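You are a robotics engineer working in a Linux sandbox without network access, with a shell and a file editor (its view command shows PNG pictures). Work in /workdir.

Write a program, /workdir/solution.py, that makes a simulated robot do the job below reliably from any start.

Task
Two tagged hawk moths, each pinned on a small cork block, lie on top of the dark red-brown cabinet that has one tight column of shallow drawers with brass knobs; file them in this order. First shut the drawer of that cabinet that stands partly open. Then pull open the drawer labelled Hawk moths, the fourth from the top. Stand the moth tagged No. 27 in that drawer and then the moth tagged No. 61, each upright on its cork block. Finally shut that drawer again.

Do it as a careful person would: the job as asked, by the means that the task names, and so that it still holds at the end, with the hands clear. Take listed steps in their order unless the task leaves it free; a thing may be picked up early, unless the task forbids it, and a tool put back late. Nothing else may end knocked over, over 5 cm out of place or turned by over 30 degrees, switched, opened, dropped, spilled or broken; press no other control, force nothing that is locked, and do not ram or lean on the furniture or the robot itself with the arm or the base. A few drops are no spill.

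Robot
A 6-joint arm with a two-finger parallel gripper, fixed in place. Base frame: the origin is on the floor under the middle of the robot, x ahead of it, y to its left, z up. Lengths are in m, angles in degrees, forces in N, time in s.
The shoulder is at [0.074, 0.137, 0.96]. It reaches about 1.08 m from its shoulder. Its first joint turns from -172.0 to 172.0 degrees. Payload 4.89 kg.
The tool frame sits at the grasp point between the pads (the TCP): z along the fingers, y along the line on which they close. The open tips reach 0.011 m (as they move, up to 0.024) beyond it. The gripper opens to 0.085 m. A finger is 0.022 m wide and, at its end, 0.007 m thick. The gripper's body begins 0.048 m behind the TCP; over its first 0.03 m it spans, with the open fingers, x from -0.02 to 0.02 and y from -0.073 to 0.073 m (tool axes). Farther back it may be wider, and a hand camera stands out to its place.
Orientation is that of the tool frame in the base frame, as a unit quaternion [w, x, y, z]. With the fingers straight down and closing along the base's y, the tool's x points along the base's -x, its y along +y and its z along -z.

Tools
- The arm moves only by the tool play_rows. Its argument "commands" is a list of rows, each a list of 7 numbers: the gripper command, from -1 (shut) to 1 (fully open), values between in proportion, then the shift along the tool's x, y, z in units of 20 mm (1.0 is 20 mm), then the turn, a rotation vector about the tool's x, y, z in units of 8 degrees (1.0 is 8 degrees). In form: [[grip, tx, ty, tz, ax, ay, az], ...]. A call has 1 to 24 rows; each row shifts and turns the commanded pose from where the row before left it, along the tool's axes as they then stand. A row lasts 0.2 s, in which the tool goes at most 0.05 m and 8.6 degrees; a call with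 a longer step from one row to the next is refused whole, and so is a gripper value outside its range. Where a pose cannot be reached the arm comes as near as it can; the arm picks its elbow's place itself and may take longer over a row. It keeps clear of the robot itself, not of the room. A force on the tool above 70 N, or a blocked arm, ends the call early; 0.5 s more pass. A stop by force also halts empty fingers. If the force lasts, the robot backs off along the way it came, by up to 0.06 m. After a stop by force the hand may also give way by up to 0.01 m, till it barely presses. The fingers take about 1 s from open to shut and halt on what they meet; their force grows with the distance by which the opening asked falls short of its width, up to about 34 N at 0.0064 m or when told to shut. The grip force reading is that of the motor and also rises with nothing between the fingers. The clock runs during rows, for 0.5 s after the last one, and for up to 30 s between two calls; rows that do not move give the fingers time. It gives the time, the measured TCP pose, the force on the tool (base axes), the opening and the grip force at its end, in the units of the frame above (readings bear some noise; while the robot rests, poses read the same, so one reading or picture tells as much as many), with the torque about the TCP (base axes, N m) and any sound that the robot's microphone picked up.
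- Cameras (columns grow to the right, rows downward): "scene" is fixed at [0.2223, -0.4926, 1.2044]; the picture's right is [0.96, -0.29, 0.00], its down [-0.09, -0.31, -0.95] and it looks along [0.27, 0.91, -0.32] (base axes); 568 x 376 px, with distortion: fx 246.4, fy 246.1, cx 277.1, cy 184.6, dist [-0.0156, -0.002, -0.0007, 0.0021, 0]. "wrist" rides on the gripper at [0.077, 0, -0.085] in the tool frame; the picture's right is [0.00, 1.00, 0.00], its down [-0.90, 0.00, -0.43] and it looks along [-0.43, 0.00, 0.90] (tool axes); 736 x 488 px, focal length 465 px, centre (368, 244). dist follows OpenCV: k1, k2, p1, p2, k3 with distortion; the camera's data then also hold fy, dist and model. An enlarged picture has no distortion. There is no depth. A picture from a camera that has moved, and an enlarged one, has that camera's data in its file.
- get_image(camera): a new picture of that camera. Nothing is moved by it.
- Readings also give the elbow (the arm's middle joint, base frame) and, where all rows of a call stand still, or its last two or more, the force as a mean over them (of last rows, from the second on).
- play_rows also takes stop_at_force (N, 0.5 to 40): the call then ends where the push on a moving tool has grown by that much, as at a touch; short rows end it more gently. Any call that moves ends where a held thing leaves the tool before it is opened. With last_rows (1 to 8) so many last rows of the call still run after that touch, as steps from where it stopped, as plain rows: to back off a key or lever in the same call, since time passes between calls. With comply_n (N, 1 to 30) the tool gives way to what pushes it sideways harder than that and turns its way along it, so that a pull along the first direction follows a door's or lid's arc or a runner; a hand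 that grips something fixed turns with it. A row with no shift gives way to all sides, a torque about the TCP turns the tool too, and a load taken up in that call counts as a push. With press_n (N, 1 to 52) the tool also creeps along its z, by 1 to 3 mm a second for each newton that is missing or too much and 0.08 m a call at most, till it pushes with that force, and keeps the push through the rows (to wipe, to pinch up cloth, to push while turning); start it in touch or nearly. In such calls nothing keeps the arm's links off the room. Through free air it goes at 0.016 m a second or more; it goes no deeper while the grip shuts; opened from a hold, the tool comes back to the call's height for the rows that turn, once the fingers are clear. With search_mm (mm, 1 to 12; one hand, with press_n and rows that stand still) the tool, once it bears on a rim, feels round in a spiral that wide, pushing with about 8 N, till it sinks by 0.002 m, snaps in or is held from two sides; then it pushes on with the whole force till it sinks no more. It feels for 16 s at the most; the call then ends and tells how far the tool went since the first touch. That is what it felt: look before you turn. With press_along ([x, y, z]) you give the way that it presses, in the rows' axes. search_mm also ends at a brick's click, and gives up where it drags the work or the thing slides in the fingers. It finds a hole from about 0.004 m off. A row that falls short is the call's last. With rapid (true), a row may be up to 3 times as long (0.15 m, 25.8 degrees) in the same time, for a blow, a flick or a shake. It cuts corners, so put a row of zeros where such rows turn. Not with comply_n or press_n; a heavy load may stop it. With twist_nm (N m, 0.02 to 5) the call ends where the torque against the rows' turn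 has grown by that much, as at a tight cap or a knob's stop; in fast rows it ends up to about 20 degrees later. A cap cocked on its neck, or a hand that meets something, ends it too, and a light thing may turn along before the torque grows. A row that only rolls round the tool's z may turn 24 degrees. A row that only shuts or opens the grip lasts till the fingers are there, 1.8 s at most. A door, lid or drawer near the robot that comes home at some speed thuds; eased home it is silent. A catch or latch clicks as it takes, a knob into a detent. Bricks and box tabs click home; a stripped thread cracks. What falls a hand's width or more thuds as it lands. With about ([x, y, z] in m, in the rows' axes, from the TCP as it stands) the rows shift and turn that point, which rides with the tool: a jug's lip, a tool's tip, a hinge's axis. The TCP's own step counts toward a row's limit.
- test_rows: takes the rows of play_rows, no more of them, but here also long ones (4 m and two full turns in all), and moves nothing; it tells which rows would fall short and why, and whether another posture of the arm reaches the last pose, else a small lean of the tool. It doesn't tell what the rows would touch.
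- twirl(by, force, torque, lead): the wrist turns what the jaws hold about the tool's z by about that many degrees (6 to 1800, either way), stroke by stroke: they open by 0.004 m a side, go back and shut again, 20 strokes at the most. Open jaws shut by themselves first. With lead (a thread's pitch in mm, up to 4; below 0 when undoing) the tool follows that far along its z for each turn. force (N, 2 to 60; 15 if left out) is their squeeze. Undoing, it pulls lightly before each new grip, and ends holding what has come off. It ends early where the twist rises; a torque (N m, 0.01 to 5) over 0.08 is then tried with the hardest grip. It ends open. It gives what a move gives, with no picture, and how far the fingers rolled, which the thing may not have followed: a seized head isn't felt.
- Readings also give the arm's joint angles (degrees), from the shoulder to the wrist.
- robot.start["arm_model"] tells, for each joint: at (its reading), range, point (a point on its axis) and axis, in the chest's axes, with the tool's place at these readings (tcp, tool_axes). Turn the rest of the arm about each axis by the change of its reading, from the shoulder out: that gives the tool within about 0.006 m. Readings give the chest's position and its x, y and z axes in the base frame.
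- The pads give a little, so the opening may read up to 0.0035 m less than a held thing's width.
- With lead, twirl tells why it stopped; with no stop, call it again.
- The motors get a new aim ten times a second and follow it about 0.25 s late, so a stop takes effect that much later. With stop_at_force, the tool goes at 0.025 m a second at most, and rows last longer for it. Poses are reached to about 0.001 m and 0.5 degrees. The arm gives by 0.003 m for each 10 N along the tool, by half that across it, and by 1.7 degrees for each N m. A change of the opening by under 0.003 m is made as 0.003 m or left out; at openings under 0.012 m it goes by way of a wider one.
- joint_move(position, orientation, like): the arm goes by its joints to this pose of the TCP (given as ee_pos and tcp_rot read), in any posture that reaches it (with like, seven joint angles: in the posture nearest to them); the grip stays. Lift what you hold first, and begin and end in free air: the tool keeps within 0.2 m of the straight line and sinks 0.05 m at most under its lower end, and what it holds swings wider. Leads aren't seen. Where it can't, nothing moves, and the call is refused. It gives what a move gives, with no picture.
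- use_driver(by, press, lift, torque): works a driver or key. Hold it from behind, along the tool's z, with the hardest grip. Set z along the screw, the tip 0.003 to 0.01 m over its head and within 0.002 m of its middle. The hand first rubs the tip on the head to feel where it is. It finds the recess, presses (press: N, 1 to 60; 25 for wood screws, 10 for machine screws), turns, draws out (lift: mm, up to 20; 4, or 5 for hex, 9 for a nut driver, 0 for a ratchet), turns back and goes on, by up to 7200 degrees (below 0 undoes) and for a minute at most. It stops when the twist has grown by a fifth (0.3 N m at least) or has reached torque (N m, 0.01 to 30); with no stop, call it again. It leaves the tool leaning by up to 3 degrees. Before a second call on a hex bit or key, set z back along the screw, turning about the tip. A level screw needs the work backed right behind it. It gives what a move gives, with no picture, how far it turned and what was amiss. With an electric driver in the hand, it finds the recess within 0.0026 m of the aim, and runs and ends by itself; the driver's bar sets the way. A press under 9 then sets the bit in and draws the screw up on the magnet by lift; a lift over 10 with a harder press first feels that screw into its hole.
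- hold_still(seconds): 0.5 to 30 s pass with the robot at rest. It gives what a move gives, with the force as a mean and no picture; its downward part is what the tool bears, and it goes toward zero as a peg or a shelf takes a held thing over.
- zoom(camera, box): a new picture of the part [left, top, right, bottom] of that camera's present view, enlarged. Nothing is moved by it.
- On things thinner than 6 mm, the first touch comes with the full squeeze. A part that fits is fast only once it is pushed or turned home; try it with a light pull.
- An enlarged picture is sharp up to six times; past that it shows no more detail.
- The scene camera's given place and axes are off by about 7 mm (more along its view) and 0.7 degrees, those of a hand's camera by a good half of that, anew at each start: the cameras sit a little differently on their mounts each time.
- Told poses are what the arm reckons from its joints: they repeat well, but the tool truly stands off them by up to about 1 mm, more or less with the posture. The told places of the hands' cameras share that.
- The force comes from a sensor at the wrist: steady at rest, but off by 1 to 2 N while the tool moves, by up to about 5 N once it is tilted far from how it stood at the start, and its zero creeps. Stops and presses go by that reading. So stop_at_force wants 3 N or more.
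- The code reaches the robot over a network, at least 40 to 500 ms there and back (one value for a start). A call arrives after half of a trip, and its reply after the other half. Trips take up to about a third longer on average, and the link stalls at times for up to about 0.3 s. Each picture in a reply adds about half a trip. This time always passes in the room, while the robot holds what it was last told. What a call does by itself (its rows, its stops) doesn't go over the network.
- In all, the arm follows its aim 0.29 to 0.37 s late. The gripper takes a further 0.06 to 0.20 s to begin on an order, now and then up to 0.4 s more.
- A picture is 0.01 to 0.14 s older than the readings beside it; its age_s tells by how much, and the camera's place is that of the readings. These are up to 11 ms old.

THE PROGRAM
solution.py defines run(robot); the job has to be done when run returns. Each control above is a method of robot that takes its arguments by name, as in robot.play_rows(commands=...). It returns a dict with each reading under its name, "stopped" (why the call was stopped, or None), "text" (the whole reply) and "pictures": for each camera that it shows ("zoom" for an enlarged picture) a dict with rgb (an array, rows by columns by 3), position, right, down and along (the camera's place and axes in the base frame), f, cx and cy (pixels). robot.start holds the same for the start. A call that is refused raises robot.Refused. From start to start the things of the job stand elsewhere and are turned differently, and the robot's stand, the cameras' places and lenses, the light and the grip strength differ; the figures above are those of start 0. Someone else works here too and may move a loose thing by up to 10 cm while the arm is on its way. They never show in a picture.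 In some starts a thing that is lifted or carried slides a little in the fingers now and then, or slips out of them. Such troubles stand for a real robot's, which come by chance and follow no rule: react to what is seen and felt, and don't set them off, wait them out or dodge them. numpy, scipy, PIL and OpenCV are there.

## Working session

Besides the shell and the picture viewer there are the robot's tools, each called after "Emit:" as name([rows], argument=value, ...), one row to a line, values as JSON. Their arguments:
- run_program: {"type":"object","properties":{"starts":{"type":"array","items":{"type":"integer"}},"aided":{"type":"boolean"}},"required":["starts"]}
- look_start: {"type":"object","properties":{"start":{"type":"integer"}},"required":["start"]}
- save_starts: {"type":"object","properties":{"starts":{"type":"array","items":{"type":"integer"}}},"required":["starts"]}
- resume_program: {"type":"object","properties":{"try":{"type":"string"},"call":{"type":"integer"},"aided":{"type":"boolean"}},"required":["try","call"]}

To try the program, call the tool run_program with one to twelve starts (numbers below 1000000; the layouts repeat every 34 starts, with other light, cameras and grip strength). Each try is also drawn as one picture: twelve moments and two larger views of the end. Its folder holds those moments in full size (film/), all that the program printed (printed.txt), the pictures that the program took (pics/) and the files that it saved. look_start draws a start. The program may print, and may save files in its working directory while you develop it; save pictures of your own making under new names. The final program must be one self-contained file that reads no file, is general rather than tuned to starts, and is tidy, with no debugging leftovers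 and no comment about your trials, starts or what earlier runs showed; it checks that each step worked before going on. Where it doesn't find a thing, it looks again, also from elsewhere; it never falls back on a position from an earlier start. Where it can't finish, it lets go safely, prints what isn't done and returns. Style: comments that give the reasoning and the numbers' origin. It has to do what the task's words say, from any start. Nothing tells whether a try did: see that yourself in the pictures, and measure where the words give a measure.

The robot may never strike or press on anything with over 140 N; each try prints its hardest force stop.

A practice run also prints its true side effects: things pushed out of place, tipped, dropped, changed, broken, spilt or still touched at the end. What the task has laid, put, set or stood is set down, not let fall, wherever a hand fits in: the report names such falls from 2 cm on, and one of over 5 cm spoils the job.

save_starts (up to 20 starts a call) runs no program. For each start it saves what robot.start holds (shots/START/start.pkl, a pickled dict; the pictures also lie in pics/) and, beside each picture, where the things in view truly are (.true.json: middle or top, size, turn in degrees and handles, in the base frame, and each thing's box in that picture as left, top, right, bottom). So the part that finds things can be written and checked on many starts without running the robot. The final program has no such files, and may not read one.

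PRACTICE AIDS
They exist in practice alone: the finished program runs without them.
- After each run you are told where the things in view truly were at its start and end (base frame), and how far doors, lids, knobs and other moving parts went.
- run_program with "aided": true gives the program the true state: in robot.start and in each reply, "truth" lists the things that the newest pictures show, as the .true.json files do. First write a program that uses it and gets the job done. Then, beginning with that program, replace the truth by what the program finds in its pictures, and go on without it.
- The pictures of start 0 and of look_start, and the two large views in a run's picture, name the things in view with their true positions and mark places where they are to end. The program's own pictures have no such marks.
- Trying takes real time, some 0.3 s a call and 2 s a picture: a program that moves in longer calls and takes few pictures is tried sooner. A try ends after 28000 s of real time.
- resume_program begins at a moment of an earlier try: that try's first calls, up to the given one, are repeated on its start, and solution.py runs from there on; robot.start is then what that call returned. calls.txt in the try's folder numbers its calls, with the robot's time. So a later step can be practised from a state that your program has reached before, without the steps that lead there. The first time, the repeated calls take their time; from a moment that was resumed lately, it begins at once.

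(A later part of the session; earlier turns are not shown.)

```bash
cd /workdir; ls -la . dev dev/src runs; cat dev/src/a_head.py dev/src/b_model.py
```

```text
.:
total 36
drwxr-xr-x  7 agent agent 4096 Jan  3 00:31 .
drwxr-xr-x 22 root  root  4096 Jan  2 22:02 ..
drwxr-xr-x  3 agent agent 4096 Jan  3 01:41 dev
drwxr-xr-x  2 agent agent 4096 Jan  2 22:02 pics
drwxr-xr-x  4 agent agent 4096 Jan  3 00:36 runs
drwxr-xr-x 36 agent agent 4096 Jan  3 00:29 shots
-rw-r--r--  1 agent agent 5049 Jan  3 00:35 solution.py
drwxr-xr-x  3 agent agent 4096 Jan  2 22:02 start0

dev:
total 24400
drwxr-xr-x 3 agent agent    4096 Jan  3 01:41 .
drwxr-xr-x 7 agent agent    4096 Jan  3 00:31 ..
-rw-r--r-- 1 agent agent    2244 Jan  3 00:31 base.py
-rw-r--r-- 1 agent agent    1055 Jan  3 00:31 e1.py
-rw-r--r-- 1 agent agent    2805 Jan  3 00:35 e2.py
-rw-r--r-- 1 agent agent 3889920 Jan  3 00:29 m_scene_0.png
-rw-r--r-- 1 agent agent 3821109 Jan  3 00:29 m_scene_1.png
-rw-r--r-- 1 agent agent 3238280 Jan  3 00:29 m_scene_2.png
-rw-r--r-- 1 agent agent 3017272 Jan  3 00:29 m_wrist_0.png
-rw-r--r-- 1 agent agent 2843697 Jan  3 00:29 m_wrist_1.png
-rw-r--r-- 1 agent agent 2967578 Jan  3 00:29 m_wrist_2.png
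-rw-r--r-- 1 agent agent 2423848 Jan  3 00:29 m_wrist_3.png
-rw-r--r-- 1 agent agent     628 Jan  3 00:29 mont.py
-rw-r--r-- 1 agent agent    3303 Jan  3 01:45 o1.txt
-rw-r--r-- 1 agent agent    3315 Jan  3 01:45 o2.txt
-rw-r--r-- 1 agent agent    2155 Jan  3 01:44 offline.py
drwxr-xr-x 2 agent agent    4096 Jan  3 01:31 src
-rw-r--r-- 1 agent agent     609 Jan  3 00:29 summ.py
-rw-r--r-- 1 agent agent 1371383 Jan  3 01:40 t.png
-rw-r--r-- 1 agent agent     846 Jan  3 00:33 t1.py
-rw-r--r-- 1 agent agent 1325185 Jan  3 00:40 t2.png
-rw-r--r-- 1 agent agent     502 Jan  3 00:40 t2.py
-rw-r--r-- 1 agent agent    1704 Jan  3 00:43 t3.py
-rw-r--r-- 1 agent agent    1940 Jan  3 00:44 t4.py
-rw-r--r-- 1 agent agent     909 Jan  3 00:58 t5.py
-rw-r--r-- 1 agent agent     646 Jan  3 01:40 t6.py
-rw-r--r-- 1 agent agent    2155 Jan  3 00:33 util.py

dev/src:
total 48
drwxr-xr-x 2 agent agent  4096 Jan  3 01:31 .
drwxr-xr-x 3 agent agent  4096 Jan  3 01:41 ..
-rw-r--r-- 1 agent agent  3256 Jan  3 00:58 a_head.py
-rw-r--r-- 1 agent agent 11851 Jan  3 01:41 b_model.py
-rw-r--r-- 1 agent agent  6526 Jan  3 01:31 c_arm.py
-rw-r--r-- 1 agent agent 13665 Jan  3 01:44 d_plan.py

runs:
total 16
drwxr-xr-x 4 agent agent 4096 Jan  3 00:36 .
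drwxr-xr-x 7 agent agent 4096 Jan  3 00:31 ..
drwxr-xr-x 4 agent agent 4096 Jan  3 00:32 003_start0
drwxr-xr-x 4 agent agent 4096 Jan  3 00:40 004_start0
"""File two pinned hawk moths in the fourth drawer of the insect cabinet.

The hand camera finds the cabinet by its column of labels.  From then on all
places are in the cabinet's frame: the origin is on the floor under the shut
knobs, x runs along the front toward the labels, y points out of the front and
z up.  Lengths are in m, forces in N and angles in degrees unless marked.
"""
import itertools
from collections import namedtuple

import cv2
import numpy as np
from scipy.optimize import least_squares
from scipy.spatial.transform import Rotation

ALONG, OUT, UP = np.eye(3)

# The cabinet, measured in rectified pictures of its front and top.
TOP_Z = 0.888
HALF_WIDTH = 0.28
FRONT_Y, BACK_Y = -0.019, -0.465
DRAWER_Z = 0.839 - 0.066 * np.arange(12)    # middle of each front, from the top
TRAVEL = 0.346                              # how far a drawer can come out
LABEL_X, LABEL_SIZE = 0.158, (0.077, 0.024)
KNOB_RADIUS = 0.011                         # its head is centred on y = 0
INSIDE_X, INSIDE_Y = 0.256, -0.034          # inner side walls, inner front wall
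FLOOR_DROP, RIM_RISE = 0.027, 0.032         # a drawer's floor and rim from DRAWER_Z

# A specimen, measured in enlarged pictures.  Its own x runs from wing tip to wing
# tip, its y toward the head; the tag is on the block's face under the tail.
BLOCK = np.array([0.056, 0.048, 0.012])
WING_Z, PIN_Z = 0.020, 0.033                # above the block's foot

# The job.
HAWK_MOTHS = 3                              # the fourth drawer from the top
TAG_ORDER = ("27", "61")

# The hand camera's place and its right, down and view axes in the tool frame.
CAMERA_AT = np.array([0.077, 0.0, -0.085])
CAMERA_AXES = np.array([[0.0, -0.9025, -0.4308], [1.0, 0.0, 0.0], [0.0, -0.4308, 0.9025]])
FULL_GAP = 0.085


class Trouble(Exception):
    """A step did not work out."""


# ---------------------------------------------------------------- geometry

def unit(v):
    v = np.asarray(v, float)
    return v / np.linalg.norm(v, axis=-1, keepdims=True)


def dot(a, b):
    return np.sum(a * b, axis=-1)


def wrap(angle):
    return (angle + 180.0) % 360.0 - 180.0


def turn_about(axis, angle):
    """Rotation matrices for one angle or for a list of them."""
    return Rotation.from_rotvec(np.radians(angle)[..., None] * axis).as_matrix()


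def angle_between(rot_a, rot_b):
    return np.degrees(Rotation.from_matrix(np.swapaxes(rot_a, -1, -2) @ rot_b).magnitude())


def tool_axes(fingers, closing):
    """Tool orientations from the fingers' direction and the line they close on."""
    return np.stack([np.cross(closing, fingers), closing, fingers], axis=-1)


def combinations(*choices):
    """All combinations of the choices, as one array for each kind of choice."""
    return [a.ravel() for a in np.meshgrid(*choices, indexing="ij")]


def straight(pos_a, rot_a, pos_b, rot_b, step=0.01, turn=3.0):
    """Poses along a straight line, both ends included."""
    spin = Rotation.from_matrix(rot_a.T @ rot_b).as_rotvec()
    count = max(np.linalg.norm(pos_b - pos_a) / step, np.degrees(np.linalg.norm(spin)) / turn, 1)
    share = np.linspace(0, 1, int(np.ceil(count)) + 1)[:, None]
    return pos_a + share * (pos_b - pos_a), rot_a @ Rotation.from_rotvec(share * spin).as_matrix()


# ---------------------------------------------------------------- the robot's body

def tip_reach(gap):
    """How far the finger tips reach past the TCP: 0.011 open and 0.024 shut.

    In between they swing on the gripper's 0.057 m links."""
    return 0.011 + 0.92 * (np.sqrt(0.0571 ** 2 - (gap / 2 - 0.005) ** 2) - 0.043)


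def hand_balls(gap):
    """Balls (x, y, z, radius) in the tool frame that cover the fingers, and the rest."""
    half, tip, share = gap / 2, tip_reach(gap), gap / FULL_GAP
    fingers, body = [], []
    for side in (-1, 1):
        fingers += [(x, side * (half + 0.004), tip - 0.004, 0.0045) for x in (-0.007, 0, 0.007)]
        fingers += [(x, side * (half + 0.007), tip - back, 0.0075)
                    for x in (-0.005, 0.005) for back in (0.013, 0.023, 0.033)]
        knuckle = np.array([0, side * (half + 0.020), tip - 0.048, 0.013])
        crank = np.array([0, side * (0.052 + 0.004 * share), -0.060 - 0.026 * share, 0.013])
        body += list(np.linspace(knuckle, crank, 4))
        body += [(x, side * (0.5 * half + 0.012), -0.056, 0.015) for x in (-0.007, 0.007)]
        body.append((0, side * 0.018, -0.077, 0.027))
    body += [(0, 0, z, 0.040) for z in (-0.112, -0.13, -0.148, -0.166)]
    # The camera, its strut, and the connector box opposite.
    body += [(0.079, 0, -0.096, 0.022), (0.052, 0, -0.112, 0.011), (-0.042, 0, -0.10, 0.024)]
    return np.array(fingers), np.array(body)


def box(x0, x1, y0, y1, z0, z1):
    """An obstacle as middle, half sizes and turn about the vertical."""
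    return np.array([x0 + x1, y0 + y1, z0 + z1, x1 - x0, y1 - y0, z1 - z0, 0]) / 2


def box_distances(points, boxes):
    """Distance from each point to each box, below zero inside; boxes are the last axis."""
    boxes = np.asarray(boxes, np.float32)
    dx, dy, dz = (points[..., i, None].astype(np.float32) - boxes[:, i] for i in range(3))
    cos, sin = np.cos(np.radians(boxes[:, 6])), np.sin(np.radians(boxes[:, 6]))
    a = np.abs(cos * dx + sin * dy) - boxes[:, 3]
    b = np.abs(cos * dy - sin * dx) - boxes[:, 4]
    c = np.abs(dz) - boxes[:, 5]
    outside = np.sqrt(np.maximum(a, 0) ** 2 + np.maximum(b, 0) ** 2 + np.maximum(c, 0) ** 2)
    return outside + np.minimum(np.maximum(np.maximum(a, b), c), 0)


class Body:
    """The arm's kinematics and its distance from things.

    Joints are base, shoulder, elbow and the three of the wrist.  The arm stays in
    the posture it starts in (elbow up, wrist not flipped), where each tool pose has
    one solution.  Poses are in the work frame, given by origin and axes."""

    # In the base frame, from the scene camera's pictures: plate, column, foot, and
    # the camera mast in three pieces.
    STAND = np.array([box(-0.14, 0.175, -0.14, 0.135, 0.74, 0.80), box(-0.08, 0.08, -0.08, 0.08, 0, 0.74),
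                      box(-0.01, 0.13, -0.07, 0.07, 0.80, 1.03)])
    MAST = np.array([box(-0.115, -0.06, -0.18, -0.10, 0.8, 1.1), box(-0.115, -0.065, -0.205, -0.13, 1.1, 1.58),
                     box(-0.09, 0.0, -0.21, -0.15, 1.49, 1.58)])

    def __init__(self, start):
        model = start["arm_model"]
        real = [i for i, axis in enumerate(model["axis"]) if any(axis)]
        point = np.array(model["point"])[real] + start["chest position"]
        axis = np.array(model["axis"])[real]
        self.pivot = np.array([*point[0, :2], point[1, 2]])
        self.shoulder_side, self.elbow_side, self.wrist_side = (point[[1, 2, 4]] - self.pivot) @ axis[1]
        self.upper, self.fore = np.linalg.norm(np.cross(point[2:4] - point[1:3], axis[1]), axis=1)
        self.wrist = abs((point[5] - point[4]) @ axis[4])
        self.hand = (np.add(model["tcp"], start["chest position"]) - point[4]) @ axis[5]
        # Stay some degrees inside the joints' ranges, and away from the stretched
        # elbow and the straight wrist, where small moves need fast joints.
        self.low, self.high = (np.array(model["range"])[real] + [7, -7]).T
        self.low[4], self.high[4] = 20, 160
        self.origin, self.axes = np.zeros(3), np.eye(3)

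    def _links(self, joints):
        """Shoulder, elbow, both wrist joints, wrist centre, TCP and tool axes (base frame)."""
        base, shoulder, elbow, bend, swing, roll = np.radians(joints).T[..., None]
        ahead, side = np.cos(base) * ALONG + np.sin(base) * OUT, np.cos(base) * OUT - np.sin(base) * ALONG
        top = self.pivot + self.upper * (np.sin(shoulder) * ahead + np.cos(shoulder) * UP)
        end = top + self.fore * (np.sin(shoulder + elbow) * ahead + np.cos(shoulder + elbow) * UP)
        pitch = shoulder + elbow - bend
        link = np.cos(pitch) * ahead - np.sin(pitch) * UP
        fingers = np.cos(swing) * side + np.sin(swing) * np.cross(side, link)
        x_axis = -np.cos(roll) * link - np.sin(roll) * np.cross(fingers, link)
        centre = end + self.wrist_side * side + self.wrist * link
        points = (self.pivot + self.shoulder_side * side, top + self.shoulder_side * side,
                  top + self.elbow_side * side, end + self.elbow_side * side,
                  end + self.wrist_side * side, centre, centre + self.hand * fingers)
        return points, tool_axes(fingers, np.cross(fingers, x_axis))

    def pose(self, joints):
        points, rot = self._links(joints)
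        return (points[-1] - self.origin) @ self.axes, self.axes.T @ rot

    def joints(self, pos, rot):
        """Joint angles for tool poses; NaN where the arm is too short."""
        pos, rot = pos @ self.axes.T + self.origin, self.axes @ rot
        fingers = rot[..., 2]
        centre = pos - self.hand * fingers - self.pivot
        with np.errstate(invalid="ignore"):
            base = (np.arctan2(centre[..., 1], centre[..., 0])
                    - np.arcsin(self.wrist_side / np.hypot(centre[..., 0], centre[..., 1])))
            ahead = np.stack([np.cos(base), np.sin(base), 0 * base], axis=-1)
            side = np.cross(UP, ahead)
            link = unit(np.cross(fingers, side))
            end = centre - self.wrist * link
            far, high = dot(end, ahead), end[..., 2]
            elbow = np.arccos((far ** 2 + high ** 2 - self.upper ** 2 - self.fore ** 2)
                              / (2 * self.upper * self.fore))
            shoulder = np.arctan2(far, high) - np.arctan2(self.fore * np.sin(elbow),
                                                          self.upper + self.fore * np.cos(elbow))
            bend = shoulder + elbow - np.arctan2(-link[..., 2], dot(link, ahead))
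            swing = np.arccos(np.clip(dot(fingers, side), -1, 1))
            roll = np.arctan2(dot(link, rot[..., 1]), -dot(link, rot[..., 0]))
        bend = (bend + np.pi / 2) % (2 * np.pi) - np.pi / 2
        return np.degrees(np.stack([base, shoulder, elbow, bend, swing, roll], axis=-1))

    def slack(self, joints):
        """Degrees left to the nearest limit of any joint; below zero if out of reach."""
        return np.nan_to_num(np.minimum(joints - self.low, self.high - joints).min(axis=-1), nan=-99.0)

    def clearance(self, joints, gap, obstacles, touching=(), load=None):
        """Least distance of arm and hand from the obstacles and the robot, per posture.

        The fingers and the load (balls in the tool frame) may come up to the
        obstacles named in touching.  A posture out of reach gets -1."""
        joints = np.atleast_2d(joints)
        fingers, body = hand_balls(gap)
        if load is not None:
            fingers = np.vstack([fingers, load])
        result = np.full(len(joints), -1.0)
        valid = np.flatnonzero(self.slack(joints) >= 0)
        for chunk in np.array_split(valid, len(valid) // 200 + 1):
            if len(chunk):
                result[chunk] = self._clearance(joints[chunk], fingers, body, obstacles, touching)
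        return result

    def _clearance(self, joints, fingers, body, obstacles, touching):
        (shoulder, top, elbow, end, wrist, centre, tcp), rot = self._links(joints)
        # Each link as a row of balls: ends, count, radius, overhang at both ends.
        rows = ((shoulder, top, 8, 0.066, 0), (elbow, elbow + 0.2 * (end - elbow), 2, 0.062, 0),
                (elbow, end, 11, 0.045, 0), (end, wrist, 5, 0.044, 0.15), (wrist, centre, 4, 0.044, 0.15),
                (centre, centre + 0.15 * (tcp - centre), 3, 0.042, 0.5))
        balls = np.concatenate([a[:, None] + np.linspace(-over, 1 + over, count)[:, None] * (b - a)[:, None]
                                for a, b, count, _, over in rows]
                               + [tcp[:, None] + np.vstack([body, fingers])[:, :3] @ np.swapaxes(rot, 1, 2)], axis=1)
        radii = np.concatenate([np.full(row[2], row[3]) for row in rows] + [body[:, 3], fingers[:, 3]])
        arm = sum(row[2] for row in rows[:3])
        hand = sum(row[2] for row in rows)
        bulk = slice(hand, hand + len(body))
        apart = np.linalg.norm(balls[:, :arm, None] - balls[:, None, bulk], axis=-1)
        gaps = [apart - radii[:arm, None] - radii[bulk],
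                box_distances(balls[:, arm:], self.STAND) - radii[arm:, None] - 0.015,
                box_distances(balls, self.MAST) - radii[:, None] + 0.02]
        if obstacles:
            room = box_distances((balls - self.origin) @ self.axes, list(obstacles.values())) - radii[:, None]
            room[:, :hand] -= 0.004     # the links' shapes are known less well than the hand's
            room[:, -len(fingers):, [name in touching for name in obstacles]] = 1
            gaps.append(room)
        return np.min([g.min(axis=(1, 2)) for g in gaps], axis=0)


# ---------------------------------------------------------------- the room

# What stands on and around the cabinet, in its frame, from triangulated pictures.
FURNITURE = {
    "cabinet": box(-HALF_WIDTH, HALF_WIDTH, BACK_Y, FRONT_Y, 0, TOP_Z),
    "chamber": box(-0.131, 0.171, -0.33, -0.116, TOP_Z, 1.069),
    "chamber door": box(-0.055, 0.171, -0.12, -0.110, TOP_Z, 1.069),
    "chamber handle": box(-0.050, -0.036, -0.12, -0.076, 0.931, 1.034),
    "chamber switch": box(-0.098, -0.082, -0.12, -0.086, 0.932, 0.962),
    "oak cabinet": box(-1.2, -0.295, -0.46, -0.045, 0, 0.876),
    "oak knobs": box(-1.2, -0.36, -0.05, -0.015, 0, 0.81),
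    "microscope foot": box(-0.595, -0.405, -0.335, -0.125, 0.876, 0.915),
    "microscope head": box(-0.56, -0.465, -0.335, -0.165, 0.876, 1.11),
    "microscope screen": box(-0.59, -0.41, -0.335, -0.275, 1.11, 1.24),
    "bell jar": box(-1.2, -0.80, -0.46, -0.15, 0.876, 1.2),
    "back wall": box(-2, 1, -1, -0.47, 0, 2.5),
    "back shelves": box(-1.2, 0.4, -0.5, -0.28, 1.34, 2.5),
    "shelf bracket": box(0.15, 0.22, -0.5, -0.32, 1.2, 1.36),
    "side wall": box(0.32, 1, -1, 2, 0, 2.5),
    "wall case": box(0.25, 0.4, 0.11, 0.61, 1.22, 1.8),
    "side shelves": box(0.12, 0.4, 0.72, 2, 1.22, 2.5),
    "bench": box(-0.58, 0.4, 0.76, 2, 0, 0.83),
    "things on the bench": box(-0.26, 0.4, 0.76, 2, 0.83, 1.11),
    "stool": box(-0.10, 0.30, 0.34, 0.72, 0, 0.48),
}


def cabinet_obstacles(openings):
    """The furniture with the knobs and with the drawers as far out as given."""
    things = dict(FURNITURE)
    for index, (z, out) in enumerate(zip(DRAWER_Z, openings)):
        things["knob", index] = box(-KNOB_RADIUS, KNOB_RADIUS, FRONT_Y + out, out + 0.006,
                                    z - KNOB_RADIUS, z + KNOB_RADIUS)
        if out > 0.005:
            low, floor, rim, side = z - RIM_RISE, z - FLOOR_DROP, z + RIM_RISE, INSIDE_X + 0.011
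            things["front", index] = box(-side, side, INSIDE_Y + out, FRONT_Y + out, low, rim)
            things["floor", index] = box(-side, side, FRONT_Y, FRONT_Y + out, low, floor)
            things["left", index] = box(INSIDE_X, side, FRONT_Y, FRONT_Y + out, low, rim)
            things["right", index] = box(-side, -INSIDE_X, FRONT_Y, FRONT_Y + out, low, rim)
    return things
```

```bash
cd /workdir; cat dev/src/c_arm.py dev/src/d_plan.py
```

```text
# ---------------------------------------------------------------- moving

class Arm:
    """Moves the tool by rows and knows where it is, in the work frame."""

    def __init__(self, robot):
        self.robot, self.body = robot, Body(robot.start)
        self.reading = robot.start
        self.grip = 1.0
        self.aim = self._told_pose()        # the commanded pose, which rows go on from
        self.random = np.random.default_rng(0)

    def _told_pose(self):
        w, x, y, z = self.reading["tcp_rot"]
        return np.array(self.reading["ee_pos"]), Rotation.from_quat([x, y, z, w]).as_matrix()

    def _to_work(self, pos, rot):
        return (pos - self.body.origin) @ self.body.axes, self.body.axes.T @ rot

    def pose(self):
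        return self._to_work(*self._told_pose())

    def aimed_pose(self):
        return self._to_work(*self.aim)

    def joints(self):
        return np.delete(self.reading["joint angles"], 2)       # the third is no joint

    def force(self):
        return np.array(self.reading["ft_force"]) @ self.body.axes

    def gap(self):
        return self.reading["finger_gap"]

    def set_gap(self, gap):
        self.grip = float(np.clip(2 * gap / FULL_GAP - 1, -1, 1))
        self.reading = self.robot.play_rows(commands=[[self.grip, 0, 0, 0, 0, 0, 0]])

    def rest(self, seconds=0.5):
        self.reading = self.robot.hold_still(seconds=seconds)

    def _rows(self, positions, rots):
        """Rows from the commanded pose through poses, and these poses in the base frame."""
        pos = np.vstack([self.aim[0], positions @ self.body.axes.T + self.body.origin])
        rot = np.concatenate([self.aim[1][None], self.body.axes @ rots])
        shifts = np.einsum("nij,ni->nj", rot[:-1], np.diff(pos, axis=0)) / 0.02
        turns = Rotation.from_matrix(np.swapaxes(rot[:-1], 1, 2) @ rot[1:]).as_rotvec(degrees=True) / 8
        return np.column_stack([np.full(len(shifts), self.grip), shifts, turns]).tolist(), pos, rot

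    def follow(self, positions, rots, **options):
        """Go through poses, one a row.  Gives the reason if the move ended early."""
        for first in range(0, len(positions), 24):
            rows, pos, rot = self._rows(positions[first:first + 24], rots[first:first + 24])
            self.reading = self.robot.play_rows(commands=rows, **options)
            if self.reading["stopped"]:
                self.aim = self._told_pose()
                return self.reading["stopped"]
            self.aim = pos[-1], rot[-1]
        return None

    def line(self, pos, rot=None, speed=0.12, **options):
        """Go straight, at a speed in m/s.  Gives the reason if the move ended early."""
        start, start_rot = self.aimed_pose()
        positions, rots = straight(start, start_rot, pos, start_rot if rot is None else rot, 0.2 * speed, 6.0)
        return self.follow(positions[1:], rots[1:], **options)

    def shift(self, by, speed=0.12, **options):
        return self.line(self.aimed_pose()[0] + by, speed=speed, **options)

    def settle(self, pos, rot):
        """In free air, take out what is left of the error, down to the arm's own 1 mm."""
        for _ in range(2):
            now, now_rot = self.pose()
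            if np.linalg.norm(now - pos) < 0.001 and angle_between(now_rot, rot) < 0.5:
                return
            self.aim = self._told_pose()
            self.line(pos, rot)

    def go(self, goal, obstacles):
        """Go to a posture by a way that is clear of the obstacles."""
        for _ in range(3):
            way = self._route(goal, obstacles)
            if way is None:
                continue
            # A row may go 0.05 m and 8.6 degrees; stay a fifth below that.
            stopped = None
            for start, end in zip(way, way[1:]):
                pos, rot = self.body.pose(np.linspace(start, end, 21))
                count = 20 * max(np.linalg.norm(np.diff(pos, axis=0), axis=1).max() / 0.036,
                                 angle_between(rot[:-1], rot[1:]).max() / 6.5, np.abs(end - start).max() / 140)
                stopped = stopped or self.follow(*self.body.pose(np.linspace(start, end, int(count) + 2)[1:]))
            if not stopped and np.abs(self.joints() - goal).max() < 10:
                return
            print("A move ended early:", stopped)
            self.aim = self._told_pose()
        raise Trouble("found no clear way for the arm")

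    def _route(self, goal, obstacles):
        """Postures from here to the goal with free straight lines between them, or None.

        Two random trees grow toward each other; then corners are cut."""
        body, gap = self.body, self.gap()
        start = np.clip(self.joints(), body.low, body.high)
        ends = np.array([start, goal])
        at_ends = body.clearance(ends, gap, obstacles) - 0.002

        def free(a, b):
            # Keep 0.02 m for the corners that the lagging arm cuts; less near a tight end.
            joints = np.linspace(a, b, int(np.abs(b - a).max() / 1.5) + 2)
            away = np.abs(joints[:, None] - ends).max(axis=2)
            need = np.minimum(0.02, (at_ends + 0.0006 * away).min(axis=1))
            return bool(np.all(body.clearance(joints, gap, obstacles) >= need))

        way = [start, goal] if free(start, goal) else None
        trees = [[start]], [[goal]]         # each node is kept as the whole way to it
        for attempt in range(600):
            if way:
                break
            grown, other = trees[attempt % 2], trees[1 - attempt % 2]
            spread = 15 + attempt / 12
            target = start + self.random.random() * (goal - start) + self.random.normal(0, spread, 6)
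            branch = min(grown, key=lambda nodes: np.linalg.norm(nodes[-1] - target))
            step = np.clip(target, body.low + 1, body.high - 1) - branch[-1]
            node = branch[-1] + step * min(1, self.random.uniform(8, 40) / np.abs(step).max())
            if free(branch[-1], node):
                grown.append(branch + [node])
                facing = min(other, key=lambda nodes: np.linalg.norm(nodes[-1] - node))
                if free(node, facing[-1]):
                    way = (grown[-1] + facing[::-1])[::-1 if attempt % 2 else 1]
        if way is None:
            return None
        short = [0]
        while short[-1] < len(way) - 1:
            short.append(next((i for i in range(len(way) - 1, short[-1] + 1, -1)
                               if free(way[short[-1]], way[i])), short[-1] + 1))
        return [way[i] for i in short]


# ---------------------------------------------------------------- choosing poses

Block = namedtuple("Block", "foot yaw")             # middle of its underside; its turn
Stroke = namedtuple("Stroke", "pos rot")            # TCP pose with the drawer shut
Transfer = namedtuple("Transfer", "width gap before grasp rot way after spot")


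def block_axes(block):
    return turn_about(UP, block.yaw)


def block_obstacle(block):
    return np.array([*(block.foot + UP * PIN_Z / 2), *BLOCK[:2] / 2, PIN_Z / 2, block.yaw])


def block_balls():
    """Balls (x, y, z, radius) in a specimen's own frame that cover it."""
    xs, ys = combinations([-0.022, 0, 0.022], [-0.018, 0, 0.018])
    return np.array([(x, y, 0.006, 0.0085) for x, y in zip(xs, ys)] + [(0, 0, WING_Z, PIN_Z - WING_Z)])


def strain(body, joints, clearance):
    """Cost of postures for coming near things or near the joints' limits."""
    return 60 * np.maximum(0.025 - clearance, 0) + 0.04 * np.maximum(15 - body.slack(joints), 0)


def in_line_of_sight(eyes, points, obstacles):
    """For each eye: whether nothing stands between it and the points."""
    share = np.linspace(0.03, 0.95, 40)[:, None, None, None]
    rays = points + share * (eyes[:, None] - points)
    return box_distances(rays, list(obstacles.values())).min(axis=(0, 2, 3)) > 0


def plan_view(arm, obstacles, points, eyes, costs, roll=None):
    """The best posture for seeing the points from one of the eyes, or None.

    The points must lie in the picture and beside or above the open fingers.  A roll,
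    if given, is the wanted turn of the picture; 0 has it upside down."""
    eye, rolls, tip, pan = combinations(np.arange(len(eyes)), np.arange(-180, 180, 20.0), [-14, 0, 14], [-20, 0, 20])
    ahead = unit(points.mean(axis=0) - eyes)[eye]
    right = unit(np.cross(UP - 0.01 * OUT, ahead))
    camera = np.stack([right, np.cross(ahead, right), ahead], axis=-1)
    camera = camera @ turn_about(UP, rolls) @ turn_about(ALONG, tip) @ turn_about(OUT, pan)
    seen = (points - eyes[eye, None]) @ camera
    across, down = np.abs(seen[..., 0]) / seen[..., 2], seen[..., 1] / seen[..., 2]
    framed = ((across < 0.72) & (np.abs(down) < 0.46) & ((down < 0.12) | (across < 0.27))).all(axis=1)
    rot = camera @ CAMERA_AXES.T
    joints = arm.body.joints(eyes[eye] - rot @ CAMERA_AT, rot)
    cost = costs[eye] + 0.003 * np.abs(joints - arm.joints()).max(axis=1) + 0.004 * np.hypot(tip, pan)
    if roll is not None:
        cost += 0.015 * np.abs(wrap(rolls - roll))
    usable = np.flatnonzero(framed & (arm.body.slack(joints) > 1))
    for batch in np.array_split(usable[np.argsort(cost[usable])], len(usable) // 400 + 1):
        clearance = arm.body.clearance(joints[batch], FULL_GAP, obstacles)
        total = np.where(clearance > 0.012, cost[batch] + strain(arm.body, joints[batch], clearance), np.inf)
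        if np.isfinite(total).any():
            return joints[batch[np.argmin(total)]]
    return None


def eyes_around(middle, distances, bearings, heights):
    """Places around a point: bearing 0 is along x, height is the angle over the level."""
    distance, bearing, height = combinations(distances, np.radians(bearings), np.radians(heights))
    way = np.stack([np.cos(height) * np.cos(bearing), np.cos(height) * np.sin(bearing), np.sin(height)], axis=-1)
    return middle + distance[:, None] * way


def best_stroke(arm, index, openings, span, pos, rot, gap, cost):
    """Of TCP poses for a shut drawer, the best that can ride with it over the span."""
    alive, worst = np.arange(len(pos)), np.zeros(len(pos))
    touching = ("cabinet", ("front", index), ("knob", index))
    states = [(span[0], -0.05 * rot[:, :, 2]), (span[1], -0.05 * rot[:, :, 2])]
    states += [(out, 0) for out in np.linspace(*span, 7)]
    for out, backed_off in states:
        state = np.array(openings, float)
        state[index] = out
        joints = arm.body.joints((pos + out * OUT + backed_off)[alive], rot[alive])
        clearance = arm.body.clearance(joints, gap, cabinet_obstacles(state), touching)
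        worst[alive] = np.maximum(worst[alive], strain(arm.body, joints, clearance))
        alive = alive[(clearance > 0.006) & (arm.body.slack(joints) > 1)]
    for i in alive[np.argsort((cost + worst)[alive])]:
        joints = arm.body.joints(pos[i] + np.linspace(*span, 20)[:, None] * OUT, rot[i])
        if np.abs(np.diff(joints, axis=0)).max() < 15:
            return Stroke(pos[i], rot[i])
    return None


def plan_push(arm, index, openings, span):
    """Shut finger tips on the drawer's front, beside the knob."""
    x, yaw, pitch, roll = combinations([-0.05, 0.05], np.arange(-45, 46, 15.0), np.arange(0, 61, 10.0),
                                       np.arange(0, 360, 30.0))
    rot = turn_about(UP, yaw) @ turn_about(ALONG, 90 + pitch) @ turn_about(UP, roll)
    tip = tip_reach(0)
    pos = x[:, None] * ALONG + DRAWER_Z[index] * UP - tip * rot[:, :, 2]
    # The two tips together are 0.022 by 0.015 m; their foremost corner meets the front.
    pos[:, 1] = FRONT_Y + np.abs(rot[:, 1]) @ [0.011, 0.0075, tip]
    slant = np.degrees(np.arccos(np.minimum(-rot[:, 1, 2], 1)))
    travel = np.abs(arm.body.joints(pos + span[0] * OUT, rot) - arm.joints()).max(axis=1)
    cost = (slant / 50) ** 2 + 0.004 * travel
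    keep = slant < 63
    return best_stroke(arm, index, openings, span, pos[keep], rot[keep], 0.0, cost[keep])


def plan_pull(arm, index, openings, span, gap):
    """Pads on the rim of the knob's head: they close at a right angle to its stem."""
    roll, slant = combinations(np.arange(0, 360, 10.0), np.arange(-60, 61, 5.0))
    rot = turn_about(OUT, roll) @ turn_about(ALONG, 90.0) @ turn_about(OUT, slant)
    # As deep as leaves 0.004 m between the tips' corner and the drawer's front.
    depth = (-FRONT_Y - 0.004 - 0.011 * np.abs(rot[:, 1, 0])) / -rot[:, 1, 2]
    pos = DRAWER_Z[index] * UP + (depth - tip_reach(2 * KNOB_RADIUS))[:, None] * rot[:, :, 2]
    travel = np.abs(arm.body.joints(pos + span[0] * OUT, rot) - arm.joints()).max(axis=1)
    return best_stroke(arm, index, openings, span, pos, rot, gap, (slant / 50) ** 2 + 0.004 * travel)


def grasps(body, block, obstacles, support):
    """Ways to take a block by two opposite sides, the best first.

    The fingers close level, and lean about that line where reach or room asks for it."""
    side, skew, lean, slide, spare = combinations([0, 90, 180, 270], np.arange(-28, 29, 7.0), np.arange(-55, 56, 5.0),
                                                  [-0.009, 0, 0.009], [0.009, 0.020])
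    width = np.where(side % 180 == 0, BLOCK[1], BLOCK[0])
    # Fingers (0.022 m wide) that come askew need more room; shutting, they square the block.
    askew = np.radians(np.abs(skew))
    gap = np.minimum(np.round((width / np.cos(askew) + 0.022 * np.tan(askew) + spare) / 0.003) * 0.003, FULL_GAP)
    level = turn_about(UP, block.yaw + side + skew)
    rot = level @ turn_about(OUT, 180 + lean)
    # The tips' lowest corner ends 0.002 m over the support; the part of the pads
    # that is beside the block is centred on it.
    x, back = combinations(np.linspace(-0.011, 0.011, 9), np.linspace(0, 0.02, 11))
    pad = x[:, None] * rot[:, None, :, 0] + (tip_reach(width)[:, None] - back)[..., None] * rot[:, None, :, 2]
    height = 0.002 - pad[..., 2].min(axis=1)
    beside = (pad[..., 2] + height[:, None] < BLOCK[2])[..., None]
    pos = block.foot + slide[:, None] * level[:, :, 0] - (pad * beside).sum(axis=1) / beside.sum(axis=1)
    pos[:, 2] = block.foot[2] + height
    before = pos + 0.07 * unit(UP - rot[:, :, 2])
    cost = (lean / 45) ** 2 + np.abs(skew) / 14 + 40 * np.abs(slide) + 40 * (0.02 - spare) + 0.15 * (side % 180 > 0)
    for opening in np.unique(gap):
        mine = np.flatnonzero(gap == opening)
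        worst = np.zeros(len(mine))
        for share in (0, 0.3, 0.65, 1):
            joints = body.joints(pos[mine] + share * (before - pos)[mine], rot[mine])
            clearance = body.clearance(joints, opening, obstacles, (support,))
            fits = (clearance > 0.003) & (body.slack(joints) > 1)
            mine, worst = mine[fits], np.maximum(worst, strain(body, joints, clearance))[fits]
        failed = np.setdiff1d(np.flatnonzero(gap == opening), mine)
        cost[mine] += worst
        cost[failed] = np.inf
    return [(width[i], gap[i], before[i], pos[i], rot[i]) for i in np.argsort(cost) if np.isfinite(cost[i])]


class Carry:
    """Level ways for a block in one grasp.  A corner is x, y, z of its foot and its turn."""

    def __init__(self, body, block, width, pos, rot, obstacles):
        self.body, self.block, self.width, self.pos, self.rot = body, block, width, pos, rot
        self.obstacles = obstacles
        balls = block_balls()
        self.load = np.column_stack([(block.foot + balls[:, :3] @ block_axes(block).T - pos) @ rot, balls[:, 3]])

    def poses(self, corners):
        spin = turn_about(UP, corners[:, 3] - self.block.yaw)
        return corners[:, :3] + spin @ (self.pos - self.block.foot), spin @ self.rot

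    @staticmethod
    def steps(corners):
        """0.018 m and 5 degrees a row: slow enough for the arm to keep to the corners."""
        corners = np.array(corners)
        legs = np.diff(corners, axis=0)
        counts = np.maximum(np.linalg.norm(legs[:, :3], axis=1) / 0.018, np.abs(legs[:, 3]) / 5).astype(int) + 2
        return np.vstack([corners[:1]] + [np.linspace(a, b, n)[1:] for a, b, n in zip(corners, corners[1:], counts)])

    def clear(self, corners, end, support):
        """Whether the way is free; the margin grows with the distance from its tight end."""
        way = self.steps(corners)
        joints = self.body.joints(*self.poses(way))
        if self.body.slack(joints).min() < 1 or np.abs(np.diff(joints, axis=0)).max(initial=0) > 14:
            return False
        away = np.linalg.norm(way[:, :3] - end, axis=1)
        need = np.minimum(0.003 + 0.12 * np.maximum(away - 0.04, 0), 0.012)
        return bool(np.all(self.body.clearance(joints, self.width, self.obstacles, support, self.load) >= need))

    def exits(self, support):
        """Ways from the block's place to free air in front of the cabinet, low ones first."""
        x, y, z = self.block.foot
        for high, aside, out in itertools.product((0.02, PIN_Z + 0.02), (0, -0.04, 0.04), (0.07, 0.14)):
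            if support != "cabinet":
                high += FLOOR_DROP + RIM_RISE
            for way in ([(x, y, z + high)], [(x, y, z + 0.01), (x + aside, y + 0.03, z + high)]):
                corners = [(*point, self.block.yaw) for point in [*way, (x + aside, max(out, y), z + high)]]
                if self.clear(corners, self.block.foot, (support,)):
                    yield corners
                    break

    def entry(self, start, spot, support):
        """Corners from a place in free air to just over the spot, or None."""
        x, y, z = spot.foot
        over = z + (PIN_Z + 0.02 if support == "cabinet" else FLOOR_DROP + RIM_RISE + 0.02)
        turn = wrap(spot.yaw - start[3])
        for yaw in (start[3] + turn, start[3] + turn - np.copysign(360, turn)):
            for way in ([], [(*start[:3], yaw)], [(x, max(y, start[1]) + 0.05, over + 0.05, yaw)],
                        [(x, max(y, start[1]) + 0.05, over + 0.05, start[3])]):
                corners = [*way, (x, y, over, yaw), (x, y, z + 0.012, yaw)]
                if abs(yaw - start[3]) < 270 and self.clear([start, *corners], spot.foot, ()):
                    return corners
        return None


def plan_transfer(body, block, support, spots, spot_support, obstacles):
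    """A grasp, a way and a spot that suit each other, or None.

    Spots are rows of x, y, z, turn and cost; obstacles do not include the block."""
    for width, gap, before, pos, rot in grasps(body, block, obstacles, support)[:80]:
        carry = Carry(body, block, width, pos, rot, obstacles)
        exits = list(itertools.islice(carry.exits(support), 2))
        if not exits:
            continue
        ends, end_rots = carry.poses(spots)
        backs = 0.07 * unit(UP - end_rots[:, :, 2])
        alive, cost = np.arange(len(spots)), spots[:, 4] + 0.001 * np.abs(wrap(spots[:, 3] - block.yaw))
        for share in (0, 0.5, 1):
            joints = body.joints((ends + share * backs)[alive], end_rots[alive])
            clearance = body.clearance(joints, width + 0.016, obstacles, (spot_support,))
            cost[alive] += strain(body, joints, clearance) / 2
            alive = alive[(clearance > 0.006) & (body.slack(joints) > 1)]
        for i, leave in itertools.product(alive[np.argsort(cost[alive])][:30:5], exits):
            spot = Block(spots[i, :3], spots[i, 3])
            arrive = carry.entry(leave[-1], spot, spot_support)
            if arrive is not None:
                way = carry.poses(carry.steps([(*block.foot, block.yaw), *leave, *arrive])[1:])
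                return Transfer(width, gap, before, pos, rot, way, backs[i], spot)
    return None


def free_spots(xs, ys, z, yaws, yaw_costs, obstacles, support):
    """Places for a block as rows of x, y, z, turn and cost; roomy ones cost least."""
    x, y, turn = combinations(xs, ys, np.arange(len(yaws)))
    feet = np.column_stack([x, y, np.full(len(x), z)])
    balls = block_balls()
    outline = feet[:, None] + balls[:, :3] @ np.swapaxes(turn_about(UP, yaws[turn]), 1, 2)
    others = [thing for name, thing in obstacles.items() if name != support]
    room = (box_distances(outline, others) - balls[:, 3:]).min(axis=(1, 2))
    cost = yaw_costs[turn] + 110 * np.maximum(0.028 - room, 0)
    return np.column_stack([feet, yaws[turn], cost])[room > 0.006]
```

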